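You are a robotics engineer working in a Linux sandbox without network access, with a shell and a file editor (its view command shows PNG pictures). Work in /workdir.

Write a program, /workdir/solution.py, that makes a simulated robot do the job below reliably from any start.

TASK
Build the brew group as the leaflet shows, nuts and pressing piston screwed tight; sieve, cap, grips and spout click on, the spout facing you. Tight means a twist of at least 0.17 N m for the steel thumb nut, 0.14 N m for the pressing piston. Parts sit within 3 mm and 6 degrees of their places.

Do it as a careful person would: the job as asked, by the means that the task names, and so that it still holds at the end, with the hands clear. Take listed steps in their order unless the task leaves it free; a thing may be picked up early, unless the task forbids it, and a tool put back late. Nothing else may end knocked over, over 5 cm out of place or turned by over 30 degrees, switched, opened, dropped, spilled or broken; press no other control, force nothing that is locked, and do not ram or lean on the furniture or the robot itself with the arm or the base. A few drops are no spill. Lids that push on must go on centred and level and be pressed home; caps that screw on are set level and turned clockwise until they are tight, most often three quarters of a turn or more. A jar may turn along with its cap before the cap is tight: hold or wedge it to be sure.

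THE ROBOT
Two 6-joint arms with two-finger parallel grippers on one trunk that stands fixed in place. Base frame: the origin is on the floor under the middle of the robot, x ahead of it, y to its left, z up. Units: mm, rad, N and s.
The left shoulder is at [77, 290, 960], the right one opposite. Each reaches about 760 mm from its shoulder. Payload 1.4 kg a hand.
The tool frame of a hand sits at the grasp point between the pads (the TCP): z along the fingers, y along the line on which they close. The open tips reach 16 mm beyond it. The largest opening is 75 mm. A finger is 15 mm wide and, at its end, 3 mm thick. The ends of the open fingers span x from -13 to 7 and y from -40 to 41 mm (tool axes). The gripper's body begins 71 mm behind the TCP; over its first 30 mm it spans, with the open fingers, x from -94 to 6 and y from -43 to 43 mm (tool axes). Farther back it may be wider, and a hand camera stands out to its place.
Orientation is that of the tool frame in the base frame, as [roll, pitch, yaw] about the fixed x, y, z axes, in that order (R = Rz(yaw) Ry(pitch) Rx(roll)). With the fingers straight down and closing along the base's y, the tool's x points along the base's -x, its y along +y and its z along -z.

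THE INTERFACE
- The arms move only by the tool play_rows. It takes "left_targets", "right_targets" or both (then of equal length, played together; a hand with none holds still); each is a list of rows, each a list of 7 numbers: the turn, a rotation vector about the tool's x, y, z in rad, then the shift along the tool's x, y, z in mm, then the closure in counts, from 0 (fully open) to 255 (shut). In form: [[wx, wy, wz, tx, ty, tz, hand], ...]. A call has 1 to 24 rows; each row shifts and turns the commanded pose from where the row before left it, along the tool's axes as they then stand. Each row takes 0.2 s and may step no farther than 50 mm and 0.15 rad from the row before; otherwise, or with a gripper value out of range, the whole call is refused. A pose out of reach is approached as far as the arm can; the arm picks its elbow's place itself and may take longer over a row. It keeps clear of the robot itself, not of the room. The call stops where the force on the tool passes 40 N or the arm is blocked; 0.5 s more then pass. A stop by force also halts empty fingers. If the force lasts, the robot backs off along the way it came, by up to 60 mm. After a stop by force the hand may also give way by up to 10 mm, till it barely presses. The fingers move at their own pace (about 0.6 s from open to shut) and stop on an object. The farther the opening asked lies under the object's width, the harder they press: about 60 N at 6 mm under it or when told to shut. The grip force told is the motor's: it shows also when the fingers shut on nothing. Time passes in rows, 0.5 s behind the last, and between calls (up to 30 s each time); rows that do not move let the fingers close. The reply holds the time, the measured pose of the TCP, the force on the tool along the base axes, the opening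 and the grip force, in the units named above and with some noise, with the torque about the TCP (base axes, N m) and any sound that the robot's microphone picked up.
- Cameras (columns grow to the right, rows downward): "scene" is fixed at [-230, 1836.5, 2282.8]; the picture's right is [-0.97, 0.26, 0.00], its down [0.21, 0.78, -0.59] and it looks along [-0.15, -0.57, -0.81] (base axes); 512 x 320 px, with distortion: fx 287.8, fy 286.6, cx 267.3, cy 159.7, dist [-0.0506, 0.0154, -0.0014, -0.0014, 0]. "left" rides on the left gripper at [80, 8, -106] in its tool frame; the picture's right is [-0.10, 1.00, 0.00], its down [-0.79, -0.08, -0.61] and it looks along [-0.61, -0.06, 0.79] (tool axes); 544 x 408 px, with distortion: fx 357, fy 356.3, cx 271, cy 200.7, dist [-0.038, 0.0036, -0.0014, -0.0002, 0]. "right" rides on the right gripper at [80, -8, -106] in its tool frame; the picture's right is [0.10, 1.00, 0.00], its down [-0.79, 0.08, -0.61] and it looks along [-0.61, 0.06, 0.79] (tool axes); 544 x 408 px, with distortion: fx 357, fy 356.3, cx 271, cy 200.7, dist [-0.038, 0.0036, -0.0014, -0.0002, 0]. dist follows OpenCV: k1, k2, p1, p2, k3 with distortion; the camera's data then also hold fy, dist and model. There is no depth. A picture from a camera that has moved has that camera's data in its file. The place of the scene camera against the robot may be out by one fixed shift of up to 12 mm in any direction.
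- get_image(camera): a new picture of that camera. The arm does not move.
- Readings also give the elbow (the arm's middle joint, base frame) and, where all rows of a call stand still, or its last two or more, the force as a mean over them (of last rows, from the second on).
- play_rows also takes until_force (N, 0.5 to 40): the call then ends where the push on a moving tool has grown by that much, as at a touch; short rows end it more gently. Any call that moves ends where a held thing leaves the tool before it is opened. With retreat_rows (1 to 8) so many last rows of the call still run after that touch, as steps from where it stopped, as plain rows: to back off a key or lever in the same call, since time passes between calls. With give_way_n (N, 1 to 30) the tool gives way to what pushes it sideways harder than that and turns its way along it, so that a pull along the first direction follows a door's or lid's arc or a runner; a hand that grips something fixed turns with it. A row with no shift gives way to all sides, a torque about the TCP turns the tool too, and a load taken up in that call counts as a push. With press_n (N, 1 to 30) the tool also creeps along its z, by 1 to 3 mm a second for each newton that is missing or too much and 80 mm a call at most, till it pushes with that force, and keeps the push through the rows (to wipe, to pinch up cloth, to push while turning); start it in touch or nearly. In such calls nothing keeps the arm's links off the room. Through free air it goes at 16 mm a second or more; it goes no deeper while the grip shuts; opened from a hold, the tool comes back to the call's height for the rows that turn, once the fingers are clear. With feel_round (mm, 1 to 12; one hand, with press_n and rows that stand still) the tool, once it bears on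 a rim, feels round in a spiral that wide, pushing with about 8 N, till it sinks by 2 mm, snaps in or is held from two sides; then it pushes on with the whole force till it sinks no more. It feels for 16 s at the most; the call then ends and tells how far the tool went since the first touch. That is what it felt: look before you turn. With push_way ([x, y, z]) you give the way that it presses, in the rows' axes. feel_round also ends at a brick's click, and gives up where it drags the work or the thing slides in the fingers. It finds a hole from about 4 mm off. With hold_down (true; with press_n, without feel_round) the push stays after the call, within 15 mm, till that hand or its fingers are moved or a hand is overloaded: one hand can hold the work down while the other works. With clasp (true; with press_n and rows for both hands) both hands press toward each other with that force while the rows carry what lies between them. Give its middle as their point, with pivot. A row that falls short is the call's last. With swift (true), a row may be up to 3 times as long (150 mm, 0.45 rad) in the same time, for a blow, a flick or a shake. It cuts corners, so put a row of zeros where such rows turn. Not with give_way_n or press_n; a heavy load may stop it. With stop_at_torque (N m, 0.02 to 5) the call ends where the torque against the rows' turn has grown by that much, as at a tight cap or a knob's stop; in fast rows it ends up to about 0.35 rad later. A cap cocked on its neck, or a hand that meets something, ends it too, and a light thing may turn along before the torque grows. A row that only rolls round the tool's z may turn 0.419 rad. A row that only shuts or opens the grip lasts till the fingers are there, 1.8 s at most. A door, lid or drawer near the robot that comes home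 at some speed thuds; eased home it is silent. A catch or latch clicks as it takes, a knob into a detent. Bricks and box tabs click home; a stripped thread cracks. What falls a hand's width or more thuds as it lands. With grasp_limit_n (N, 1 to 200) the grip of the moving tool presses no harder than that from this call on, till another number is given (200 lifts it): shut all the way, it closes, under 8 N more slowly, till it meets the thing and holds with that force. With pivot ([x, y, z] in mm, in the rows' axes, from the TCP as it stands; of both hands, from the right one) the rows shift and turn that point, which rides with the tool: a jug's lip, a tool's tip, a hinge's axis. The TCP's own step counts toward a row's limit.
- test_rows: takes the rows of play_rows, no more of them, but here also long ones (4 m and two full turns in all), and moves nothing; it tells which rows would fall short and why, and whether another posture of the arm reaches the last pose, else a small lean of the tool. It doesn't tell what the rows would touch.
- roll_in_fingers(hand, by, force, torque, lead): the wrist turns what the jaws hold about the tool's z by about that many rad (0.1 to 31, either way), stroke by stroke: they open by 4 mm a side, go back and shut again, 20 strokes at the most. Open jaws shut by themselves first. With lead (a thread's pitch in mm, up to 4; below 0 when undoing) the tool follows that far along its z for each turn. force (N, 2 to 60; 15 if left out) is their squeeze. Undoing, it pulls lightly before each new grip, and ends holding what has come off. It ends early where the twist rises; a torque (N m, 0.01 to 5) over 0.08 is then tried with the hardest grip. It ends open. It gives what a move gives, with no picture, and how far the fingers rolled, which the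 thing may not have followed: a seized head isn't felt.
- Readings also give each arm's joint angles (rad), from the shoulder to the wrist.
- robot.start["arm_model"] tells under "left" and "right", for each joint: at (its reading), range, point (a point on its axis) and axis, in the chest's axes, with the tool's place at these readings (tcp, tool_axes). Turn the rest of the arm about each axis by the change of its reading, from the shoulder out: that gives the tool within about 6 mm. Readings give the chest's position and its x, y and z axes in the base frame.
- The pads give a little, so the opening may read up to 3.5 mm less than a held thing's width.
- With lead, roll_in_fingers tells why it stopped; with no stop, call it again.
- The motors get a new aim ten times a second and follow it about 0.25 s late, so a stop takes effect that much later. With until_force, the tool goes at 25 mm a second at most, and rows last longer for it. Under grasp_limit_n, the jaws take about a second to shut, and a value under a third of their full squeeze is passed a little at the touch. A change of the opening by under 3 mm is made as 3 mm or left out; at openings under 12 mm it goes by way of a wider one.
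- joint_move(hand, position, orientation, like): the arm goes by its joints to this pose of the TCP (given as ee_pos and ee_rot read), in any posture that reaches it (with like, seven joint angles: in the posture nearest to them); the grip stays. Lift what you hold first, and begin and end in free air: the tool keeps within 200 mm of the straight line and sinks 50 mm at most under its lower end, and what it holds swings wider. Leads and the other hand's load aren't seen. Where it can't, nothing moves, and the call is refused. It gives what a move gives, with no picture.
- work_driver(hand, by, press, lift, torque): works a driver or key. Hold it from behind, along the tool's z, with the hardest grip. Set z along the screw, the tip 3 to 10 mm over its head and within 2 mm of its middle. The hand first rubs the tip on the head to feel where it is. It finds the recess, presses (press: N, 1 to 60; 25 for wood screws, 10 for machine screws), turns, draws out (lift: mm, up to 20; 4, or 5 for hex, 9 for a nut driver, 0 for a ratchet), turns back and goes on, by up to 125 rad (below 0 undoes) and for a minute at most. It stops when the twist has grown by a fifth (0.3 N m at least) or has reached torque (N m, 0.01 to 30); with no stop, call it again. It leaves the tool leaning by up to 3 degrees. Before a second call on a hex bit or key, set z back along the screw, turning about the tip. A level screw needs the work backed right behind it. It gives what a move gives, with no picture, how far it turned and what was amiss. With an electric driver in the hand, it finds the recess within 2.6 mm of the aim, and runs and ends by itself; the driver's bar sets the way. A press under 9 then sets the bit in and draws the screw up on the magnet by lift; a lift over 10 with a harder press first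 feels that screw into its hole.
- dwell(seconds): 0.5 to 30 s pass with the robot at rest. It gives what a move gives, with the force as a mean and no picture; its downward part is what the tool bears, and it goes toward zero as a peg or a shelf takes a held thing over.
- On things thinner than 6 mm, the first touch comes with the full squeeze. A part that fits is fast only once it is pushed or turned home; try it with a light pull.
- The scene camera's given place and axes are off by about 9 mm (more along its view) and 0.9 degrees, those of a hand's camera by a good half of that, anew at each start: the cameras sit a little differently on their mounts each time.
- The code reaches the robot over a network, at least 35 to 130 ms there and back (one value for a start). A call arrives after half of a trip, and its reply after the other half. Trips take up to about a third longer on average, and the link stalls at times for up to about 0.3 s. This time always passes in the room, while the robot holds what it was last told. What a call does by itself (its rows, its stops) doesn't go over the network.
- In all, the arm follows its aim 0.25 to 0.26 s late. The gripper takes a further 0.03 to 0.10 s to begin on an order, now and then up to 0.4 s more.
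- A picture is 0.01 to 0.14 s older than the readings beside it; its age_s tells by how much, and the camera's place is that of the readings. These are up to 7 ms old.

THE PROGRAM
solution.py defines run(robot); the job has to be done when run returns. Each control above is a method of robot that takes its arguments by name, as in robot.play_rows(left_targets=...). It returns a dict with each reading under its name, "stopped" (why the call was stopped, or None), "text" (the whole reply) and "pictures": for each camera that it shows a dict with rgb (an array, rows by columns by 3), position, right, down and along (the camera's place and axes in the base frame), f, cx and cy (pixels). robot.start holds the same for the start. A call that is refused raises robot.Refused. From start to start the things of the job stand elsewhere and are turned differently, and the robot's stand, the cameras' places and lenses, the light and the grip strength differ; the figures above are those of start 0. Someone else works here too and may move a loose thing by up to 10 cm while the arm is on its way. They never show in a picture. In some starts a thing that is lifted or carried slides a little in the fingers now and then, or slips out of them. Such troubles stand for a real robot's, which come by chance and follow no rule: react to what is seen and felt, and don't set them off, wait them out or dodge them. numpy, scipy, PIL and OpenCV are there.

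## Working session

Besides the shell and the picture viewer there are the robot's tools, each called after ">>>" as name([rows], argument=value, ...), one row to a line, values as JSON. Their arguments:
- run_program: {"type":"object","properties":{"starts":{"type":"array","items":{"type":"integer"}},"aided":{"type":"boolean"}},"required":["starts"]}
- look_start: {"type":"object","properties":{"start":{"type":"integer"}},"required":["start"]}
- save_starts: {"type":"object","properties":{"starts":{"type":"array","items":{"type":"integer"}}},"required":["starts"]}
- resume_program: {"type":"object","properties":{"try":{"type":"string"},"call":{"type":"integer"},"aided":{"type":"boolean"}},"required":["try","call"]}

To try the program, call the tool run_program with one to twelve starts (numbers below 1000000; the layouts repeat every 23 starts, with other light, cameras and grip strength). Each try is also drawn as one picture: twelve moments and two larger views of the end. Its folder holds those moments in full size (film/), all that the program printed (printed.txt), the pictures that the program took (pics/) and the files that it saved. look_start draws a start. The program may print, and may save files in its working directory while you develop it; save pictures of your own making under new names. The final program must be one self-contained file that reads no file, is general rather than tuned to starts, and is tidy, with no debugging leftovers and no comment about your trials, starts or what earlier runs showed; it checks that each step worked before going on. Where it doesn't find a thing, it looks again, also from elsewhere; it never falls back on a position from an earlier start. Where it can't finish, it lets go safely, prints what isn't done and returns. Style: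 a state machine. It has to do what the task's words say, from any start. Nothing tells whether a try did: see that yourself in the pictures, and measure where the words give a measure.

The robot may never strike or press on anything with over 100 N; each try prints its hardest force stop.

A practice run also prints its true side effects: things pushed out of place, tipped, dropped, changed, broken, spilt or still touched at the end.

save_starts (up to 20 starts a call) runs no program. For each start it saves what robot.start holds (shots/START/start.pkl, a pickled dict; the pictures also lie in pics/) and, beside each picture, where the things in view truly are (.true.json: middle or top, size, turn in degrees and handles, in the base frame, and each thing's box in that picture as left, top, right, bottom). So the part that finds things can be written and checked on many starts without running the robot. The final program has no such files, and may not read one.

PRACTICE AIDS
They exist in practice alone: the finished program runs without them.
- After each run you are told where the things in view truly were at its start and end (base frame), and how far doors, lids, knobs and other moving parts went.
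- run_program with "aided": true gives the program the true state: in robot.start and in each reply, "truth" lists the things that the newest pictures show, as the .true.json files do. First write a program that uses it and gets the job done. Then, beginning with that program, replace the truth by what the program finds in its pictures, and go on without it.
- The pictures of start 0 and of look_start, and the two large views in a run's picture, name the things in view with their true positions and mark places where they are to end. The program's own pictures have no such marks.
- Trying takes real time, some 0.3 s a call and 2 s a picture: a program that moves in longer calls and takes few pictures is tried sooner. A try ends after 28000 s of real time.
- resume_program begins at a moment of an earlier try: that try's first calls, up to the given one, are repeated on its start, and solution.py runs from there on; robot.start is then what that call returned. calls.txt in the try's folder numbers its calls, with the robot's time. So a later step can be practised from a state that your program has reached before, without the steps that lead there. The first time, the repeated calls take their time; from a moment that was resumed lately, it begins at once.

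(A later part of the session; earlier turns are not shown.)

View /workdir/pics/a.png

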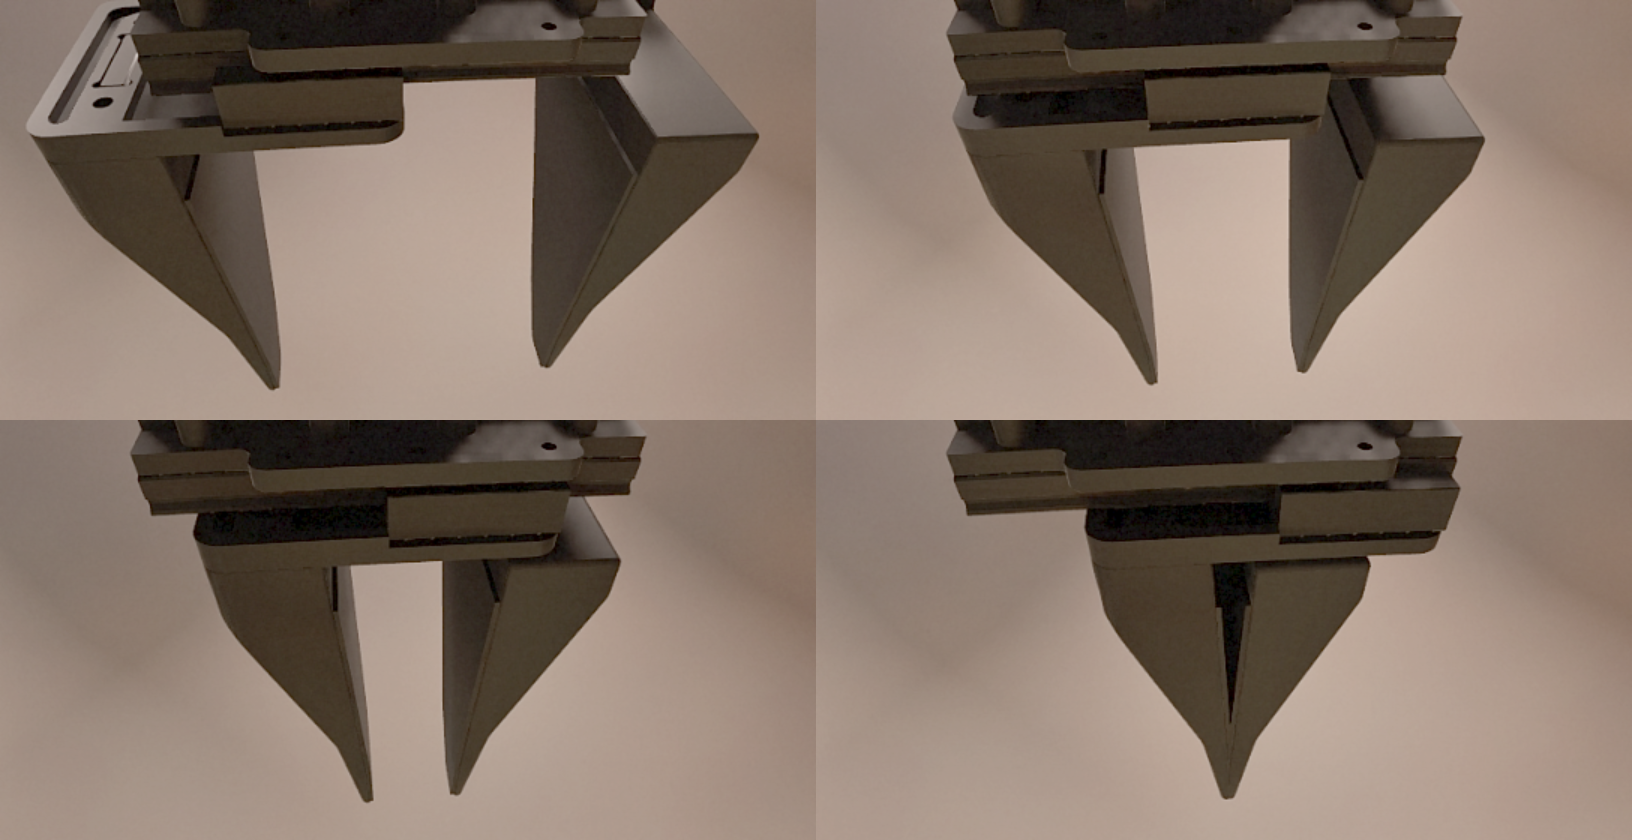

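```bash
cd /workdir && ls -la . src tools exp runs && cat src/a_base.py src/b_solid.py
```

```text
.:
total 44
drwxr-xr-x  9 agent agent 4096 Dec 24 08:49 .
drwxr-xr-x 22 root  root  4096 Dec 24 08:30 ..
drwxr-xr-x  3 agent agent 4096 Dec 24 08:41 exp
drwxr-xr-x  2 agent agent 4096 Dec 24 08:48 pics
drwxr-xr-x 21 agent agent 4096 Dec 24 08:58 runs
drwxr-xr-x 22 agent agent 4096 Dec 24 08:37 shots
-rw-r--r--  1 agent agent 1556 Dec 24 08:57 solution.py
drwxr-xr-x  2 agent agent 4096 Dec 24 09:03 src
drwxr-xr-x  3 agent agent 4096 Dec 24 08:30 start0
drwxr-xr-x  2 agent agent 4096 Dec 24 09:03 tools

exp:
total 24
drwxr-xr-x 3 agent agent 4096 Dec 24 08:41 .
drwxr-xr-x 9 agent agent 4096 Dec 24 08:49 ..
drwxr-xr-x 2 agent agent 4096 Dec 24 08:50 __pycache__
-rw-r--r-- 1 agent agent 1221 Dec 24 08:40 kin.py
-rw-r--r-- 1 agent agent 5551 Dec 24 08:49 lib0.py

runs:
total 84
drwxr-xr-x 21 agent agent 4096 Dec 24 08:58 .
drwxr-xr-x  9 agent agent 4096 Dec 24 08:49 ..
drwxr-xr-x  3 agent agent 4096 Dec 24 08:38 002_start1
drwxr-xr-x  4 agent agent 4096 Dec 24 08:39 003_start0
drwxr-xr-x  4 agent agent 4096 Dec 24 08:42 004_start1
drwxr-xr-x  4 agent agent 4096 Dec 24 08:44 005_start1
drwxr-xr-x  4 agent agent 4096 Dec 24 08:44 005_start2
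drwxr-xr-x  4 agent agent 4096 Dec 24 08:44 005_start3
drwxr-xr-x  4 agent agent 4096 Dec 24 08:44 005_start4
drwxr-xr-x  4 agent agent 4096 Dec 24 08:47 006_start1
drwxr-xr-x  4 agent agent 4096 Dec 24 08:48 006_start12
drwxr-xr-x  4 agent agent 4096 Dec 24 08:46 006_start3
drwxr-xr-x  4 agent agent 4096 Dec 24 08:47 006_start5
drwxr-xr-x  4 agent agent 4096 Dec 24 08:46 006_start8
drwxr-xr-x  4 agent agent 4096 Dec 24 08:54 007_start1
drwxr-xr-x  4 agent agent 4096 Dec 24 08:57 007_start12
drwxr-xr-x  4 agent agent 4096 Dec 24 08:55 007_start14
drwxr-xr-x  4 agent agent 4096 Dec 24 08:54 007_start16
drwxr-xr-x  4 agent agent 4096 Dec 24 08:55 007_start7
drwxr-xr-x  4 agent agent 4096 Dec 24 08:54 007_start9
drwxr-xr-x  4 agent agent 4096 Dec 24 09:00 008_start12

src:
total 36
drwxr-xr-x 2 agent agent  4096 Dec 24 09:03 .
drwxr-xr-x 9 agent agent  4096 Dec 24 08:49 ..
-rw-r--r-- 1 agent agent  2026 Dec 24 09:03 a_base.py
-rw-r--r-- 1 agent agent  9852 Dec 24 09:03 b_solid.py
-rw-r--r-- 1 agent agent 10485 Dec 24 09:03 d_vision.py

tools:
total 28
drwxr-xr-x 2 agent agent 4096 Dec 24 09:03 .
drwxr-xr-x 9 agent agent 4096 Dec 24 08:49 ..
-rw-r--r-- 1 agent agent 5357 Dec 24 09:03 dev.py
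-rw-r--r-- 1 agent agent  744 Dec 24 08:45 mlog.py
-rw-r--r-- 1 agent agent  580 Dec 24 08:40 mont.py
-rw-r--r-- 1 agent agent  548 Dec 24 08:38 tab.py
"""Builds the brew group with two soft arms and their hand cameras.

Every thing has a geometric model that is fitted to the edges in the pictures. The same fits calibrate
the arms, find the loose parts, tell how a part sits in the fingers and check it once it is placed.
Lengths are in mm, angles in rad, poses are 4 x 4 matrices in the robot's base frame.
"""
import itertools

import cv2
import numpy as np
from scipy.spatial import ConvexHull, cKDTree
from scipy.spatial.transform import Rotation

DEG = np.pi / 180
X, Y, Z = np.eye(3)


# ---------------------------------------------------------------- poses

def unit(v):
    v = np.asarray(v, float)
    return v / (np.linalg.norm(v, axis=-1, keepdims=True) + 1e-12)


def wrap(angle, period=2 * np.pi):
    return (angle + period / 2) % period - period / 2


def rot(vector):
    return cv2.Rodrigues(np.asarray(vector, float))[0]


def rotvec(R):
    return Rotation.from_matrix(R[..., :3, :3]).as_rotvec()


def pose(p=(0, 0, 0), R=None):
    T = np.eye(4)
    T[:3, 3] = p
    if R is not None:
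        T[:3, :3] = R
    return T


def shift(x=0.0, y=0.0, z=0.0):
    return pose((x, y, z))


def turn(axis, angle):
    return pose(R=rot(np.asarray(axis) * angle))


def inv(T):
    return pose(-T[:3, :3].T @ T[:3, 3], T[:3, :3].T)


def apply(T, points):
    return np.asarray(points) @ T[:3, :3].T + T[:3, 3]


def nudge(T, twist):
    """T moved by a shift and a turn along its own axes."""
    return T @ pose(twist[:3], rot(twist[3:]))


def offset(A, B):
    """The twist that nudges A to B."""
    D = inv(A) @ B
    return np.r_[D[:3, 3], rotvec(D)]


def yaw_of(T):
    return np.arctan2(T[1, 0], T[0, 0])


def angle_between(a, b):
    return np.arccos(np.clip(unit(a) @ unit(b), -1, 1))


def swing(a, b):
    """The smallest rotation that takes direction a to direction b."""
    axis = np.cross(a, b)
    if np.linalg.norm(axis) < 1e-9:
        axis = np.cross(a, X if abs(unit(a)[0]) < 0.9 else Y)
    return rot(unit(axis) * angle_between(a, b))


# ---------------------------------------------------------------- solids

def spread(length, spacing):
    """Evenly spread fractions along a length, ends left out."""
    count = max(1, int(length / spacing + 0.637))
    return (np.arange(count) + 0.5) / count


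class Hull:
    """A convex piece of a solid."""

    def __init__(self, corners):
        self.corners = np.array(corners, float)
        self.hull = ConvexHull(self.corners)
        equations = self.hull.equations
        self.planes = equations[np.unique(equations.round(3) + 0.0, axis=0, return_index=True)[1]]

    def creases(self, spacing):
        """Rows of point, tangent and the two face normals along the edges."""
        normals, found = self.hull.equations[:, :3], {}
        for face, others in enumerate(self.hull.neighbors):
            for k, other in enumerate(others):
                if normals[face] @ normals[other] < 0.999:
                    found[tuple(sorted(np.delete(self.hull.simplices[face], k)))] = normals[face], normals[other]
        rows = []
        for (i, j), (n1, n2) in sorted(found.items()):
            a, way = self.corners[i], self.corners[j] - self.corners[i]
            rows += [[a + s * way, unit(way), n1, n2] for s in spread(np.linalg.norm(way), spacing)]
        return np.array(rows)

    def surface(self, spacing):
        """Rows of point and normal on the faces."""
        rows = []
        for plane in self.planes:
            normal = plane[:3]
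            R = swing(Z, normal)
            flat = self.corners[abs(self.corners @ normal + plane[3]) < 0.01] @ R
            low, size = flat.min(0), np.ptp(flat, axis=0)
            grid = np.array(list(itertools.product(spread(size[0], spacing), spread(size[1], spacing), [0])))
            points = (low + grid * size) @ R.T
            rows += [[p, normal] for p in points[self.distance(points) < 0.02]]
        return np.array(rows)

    def distance(self, points):
        return (points @ self.planes[:, :3].T + self.planes[:, 3]).max(-1)

    def holds(self, points):
        return self.distance(points) < 0

    def hides(self, points, eye):
        a = points @ self.planes[:, :3].T + self.planes[:, 3]
        b = self.planes[:, :3] @ eye + self.planes[:, 3] - a + 1e-12
        t = -a / b
        return np.where(b < 0, t, 0).max(1).clip(0) < np.where(b > 0, t, 1).min(1).clip(None, 1)


def box(x, y, z):
    return Hull(list(itertools.product(x, y, z)))


class Turned:
    """A turned piece of a solid: a closed profile of (radius, height), counter-clockwise, round the z of T."""

    def __init__(self, profile, T=None):
        self.T = np.eye(4) if T is None else T
        self.back = inv(self.T)
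        self.a = np.array(profile, float)
        self.way = np.roll(self.a, -1, 0) - self.a
        self.normal = unit(self.way[:, ::-1] * [1, -1])

    def _ring(self, rz, angles, placed=True):
        local = np.stack(np.broadcast_arrays(rz[0] * np.cos(angles), rz[0] * np.sin(angles), rz[1]), -1)
        return apply(self.T, local) if placed else local @ self.T[:3, :3].T

    def along(self, spacing):
        """Rows of (radius, height, radial normal, axial normal) along the profile."""
        return np.array([[*(a + s * way), *n] for a, way, n in zip(self.a, self.way, self.normal)
                         for s in spread(np.linalg.norm(way), spacing) if a[0] + s * way[0] > 0.01])

    def creases(self, spacing):
        rows = []
        for a, n1, n2 in zip(self.a, np.roll(self.normal, 1, 0), self.normal):
            if a[0] > 0.01:
                angles = 2 * np.pi * spread(2 * np.pi * a[0], min(spacing, a[0] / 2.1))
                rows.append(np.stack([self._ring(a, angles), self._ring((1, 0), angles + np.pi / 2, False),
                                      self._ring(n1, angles, False), self._ring(n2, angles, False)], 1))
        return np.concatenate(rows)

    def surface(self, spacing):
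        rows = []
        for row in self.along(spacing):
            angles = 2 * np.pi * spread(2 * np.pi * row[0], spacing)
            rows.append(np.stack([self._ring(row[:2], angles), self._ring(row[2:], angles, False)], 1))
        return np.concatenate(rows)

    def outline(self, rows, eye):
        """Point, tangent and normal where the lines of sight graze the given rows of the profile."""
        e = apply(self.back, eye)
        r, z, nr, nz = rows.T
        cos = (r + nz * (z - e[2]) / nr) / (np.hypot(e[0], e[1]) + 1e-9)
        keep = abs(cos) < 0.98
        half = np.arccos(cos[keep])
        angles = np.arctan2(e[1], e[0]) + np.r_[half, -half]
        r, z, nr, nz = np.tile(rows[keep], (2, 1)).T
        return self._ring((r, z), angles), self._ring((-nz, nr), angles, False), self._ring((nr, nz), angles, False)

    def holds(self, points):
        p = apply(self.back, points)
        r, z = np.hypot(p[..., 0], p[..., 1])[..., None], p[..., 2:]
        s = (z - self.a[:, 1]) / (self.way[:, 1] + 1e-12)
        return ((s >= 0) & (s < 1) & (self.a[:, 0] + s * self.way[:, 0] > r)).sum(-1) % 2 == 1

    def hides(self, points, eye):
        p = apply(self.back, points)
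        d = apply(self.back, eye) - p
        middle = np.array([0, 0, (self.a[:, 1].min() + self.a[:, 1].max()) / 2])
        reach = np.hypot(self.a[:, 0], self.a[:, 1] - middle[2]).max()
        t = (((middle - p) * d).sum(1) / (d * d).sum(1)).clip(0, 1)
        near = np.linalg.norm(p + t[:, None] * d - middle, axis=1) < reach
        p, d = p[near], d[near]
        pp, pd, dd = [(u[:, :2] * v[:, :2]).sum(1, keepdims=True) for u, v in ((p, p), (p, d), (d, d))]
        nr, nz = self.normal.T
        e, f = (self.normal * self.a).sum(1) - nz * p[:, 2:], -nz * d[:, 2:]
        a, b, c = nr ** 2 * dd - f * f + 1e-12, nr ** 2 * pd - e * f, nr ** 2 * pp - e * e
        square = np.where(abs(nr) < 1e-6, 0, b * b - a * c)
        hit = np.zeros(len(p), bool)
        for sign in (-1, 1):
            t = (-b + sign * np.sqrt(square.clip(0))) / a
            dr = np.sqrt((pp + t * (2 * pd + t * dd)).clip(0)) - self.a[:, 0]
            dz = p[:, 2:] + t * d[:, 2:] - self.a[:, 1]
            s = (dr * self.way[:, 0] + dz * self.way[:, 1]) / (self.way ** 2).sum(1)
            hit |= ((square >= 0) & (t > 0) & (t < 1) & (s >= 0) & (s <= 1) & (abs(dr * nr + dz * nz) < 0.01)).any(1)
        near[near] = hit
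        return near


def rod(radius, low, high, T=None):
    return Turned([(0, low), (radius, low), (radius, high), (0, high)], T)


def tube(inner, outer, low, high, T=None):
    return Turned([(inner, low), (outer, low), (outer, high), (inner, high)], T)


def drawn(corners, normal, spacing=1.5):
    """Edge rows for a closed line on a face: a label, or the mouth of a hole."""
    corners = np.array(corners, float)
    return np.array([[a + s * (b - a), unit(b - a), normal, normal] for a, b in zip(corners, np.roll(corners, -1, 0))
                     for s in spread(np.linalg.norm(b - a), spacing)])


def mouth(centre, normal, radius):
    angles = 2 * np.pi * spread(2 * np.pi * radius, 1.0)
    R, zero = swing(Z, normal), 0 * angles
    out, across = np.c_[np.cos(angles), np.sin(angles), zero] @ R.T, np.c_[-np.sin(angles), np.cos(angles), zero] @ R.T
    normals = np.tile(normal, (len(angles), 1))
    return np.stack([centre + radius * out, across, normals, normals], 1)


class Solid:
    """A rigid shape, with points along its edges (for the pictures) and on its faces (for clearances)."""

    def __init__(self, pieces, marks=(), spacing=1.2, grain=3.0):
        self.pieces = pieces
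        rows = np.concatenate([piece.creases(spacing) for piece in pieces])
        angles = 2 * np.pi * spread(16, 1)[:, None, None]
        around = rows[:, 0] + 0.1 * (np.cos(angles) * rows[:, 2] + np.sin(angles) * np.cross(rows[:, 1], rows[:, 2]))
        filled = self.holds(around).sum(0)
        self.creases = np.concatenate([rows[(filled != 8) & (filled != 16)], *marks])
        self.flanks = [(piece, piece.along(spacing)) for piece in pieces if isinstance(piece, Turned)]
        self.flanks = [(piece, rows[rows[:, 2] > 0.1]) for piece, rows in self.flanks]
        faces = np.concatenate([piece.surface(grain) for piece in pieces])
        self.faces = faces[~self.holds(faces[:, 0] + 0.1 * faces[:, 1])]
        cloud = np.concatenate([self.creases[:, 0], self.faces[:, 0]])
        self.extremes = cloud[ConvexHull(cloud).vertices]
        self.cloud = cloud[np.unique((cloud / grain).round(), axis=0, return_index=True)[1]]
        self.middle = (cloud.min(0) + cloud.max(0)) / 2
        self.radius = np.linalg.norm(cloud - self.middle, axis=1).max()

    def holds(self, points):
        return np.any([piece.holds(points) for piece in self.pieces], 0)

    def hides(self, points, eye):
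        """Which of the points this solid hides from the eye, all in its own frame."""
        d = eye - points
        t = (((self.middle - points) * d).sum(1) / (d * d).sum(1)).clip(0, 1)
        near = np.linalg.norm(points + t[:, None] * d - self.middle, axis=1) < self.radius + 1
        if near.any():
            near[near] = np.any([piece.hides(points[near], eye) for piece in self.pieces], 0)
        return near

    def edges(self, eye):
        """Point, tangent, outward direction and 'is on the outline' for the edges that the eye sees."""
        p, t, n1, n2 = self.creases.transpose(1, 0, 2)
        f1, f2 = ((eye - p) * n1).sum(1) > 0, ((eye - p) * n2).sum(1) > 0
        front = f1 | f2
        found = [(p[front], t[front], unit(n1 + n2)[front], (f1 != f2)[front])]
        for piece, rows in self.flanks:
            p, t, n = piece.outline(rows, eye)
            found.append((p, t, n, np.ones(len(p), bool)))
        p, t, n, rim = [np.concatenate(column) for column in zip(*found)]
        seen = ~self.hides(p + 0.15 * n, eye)
        return p[seen], t[seen], n[seen], rim[seen]
```

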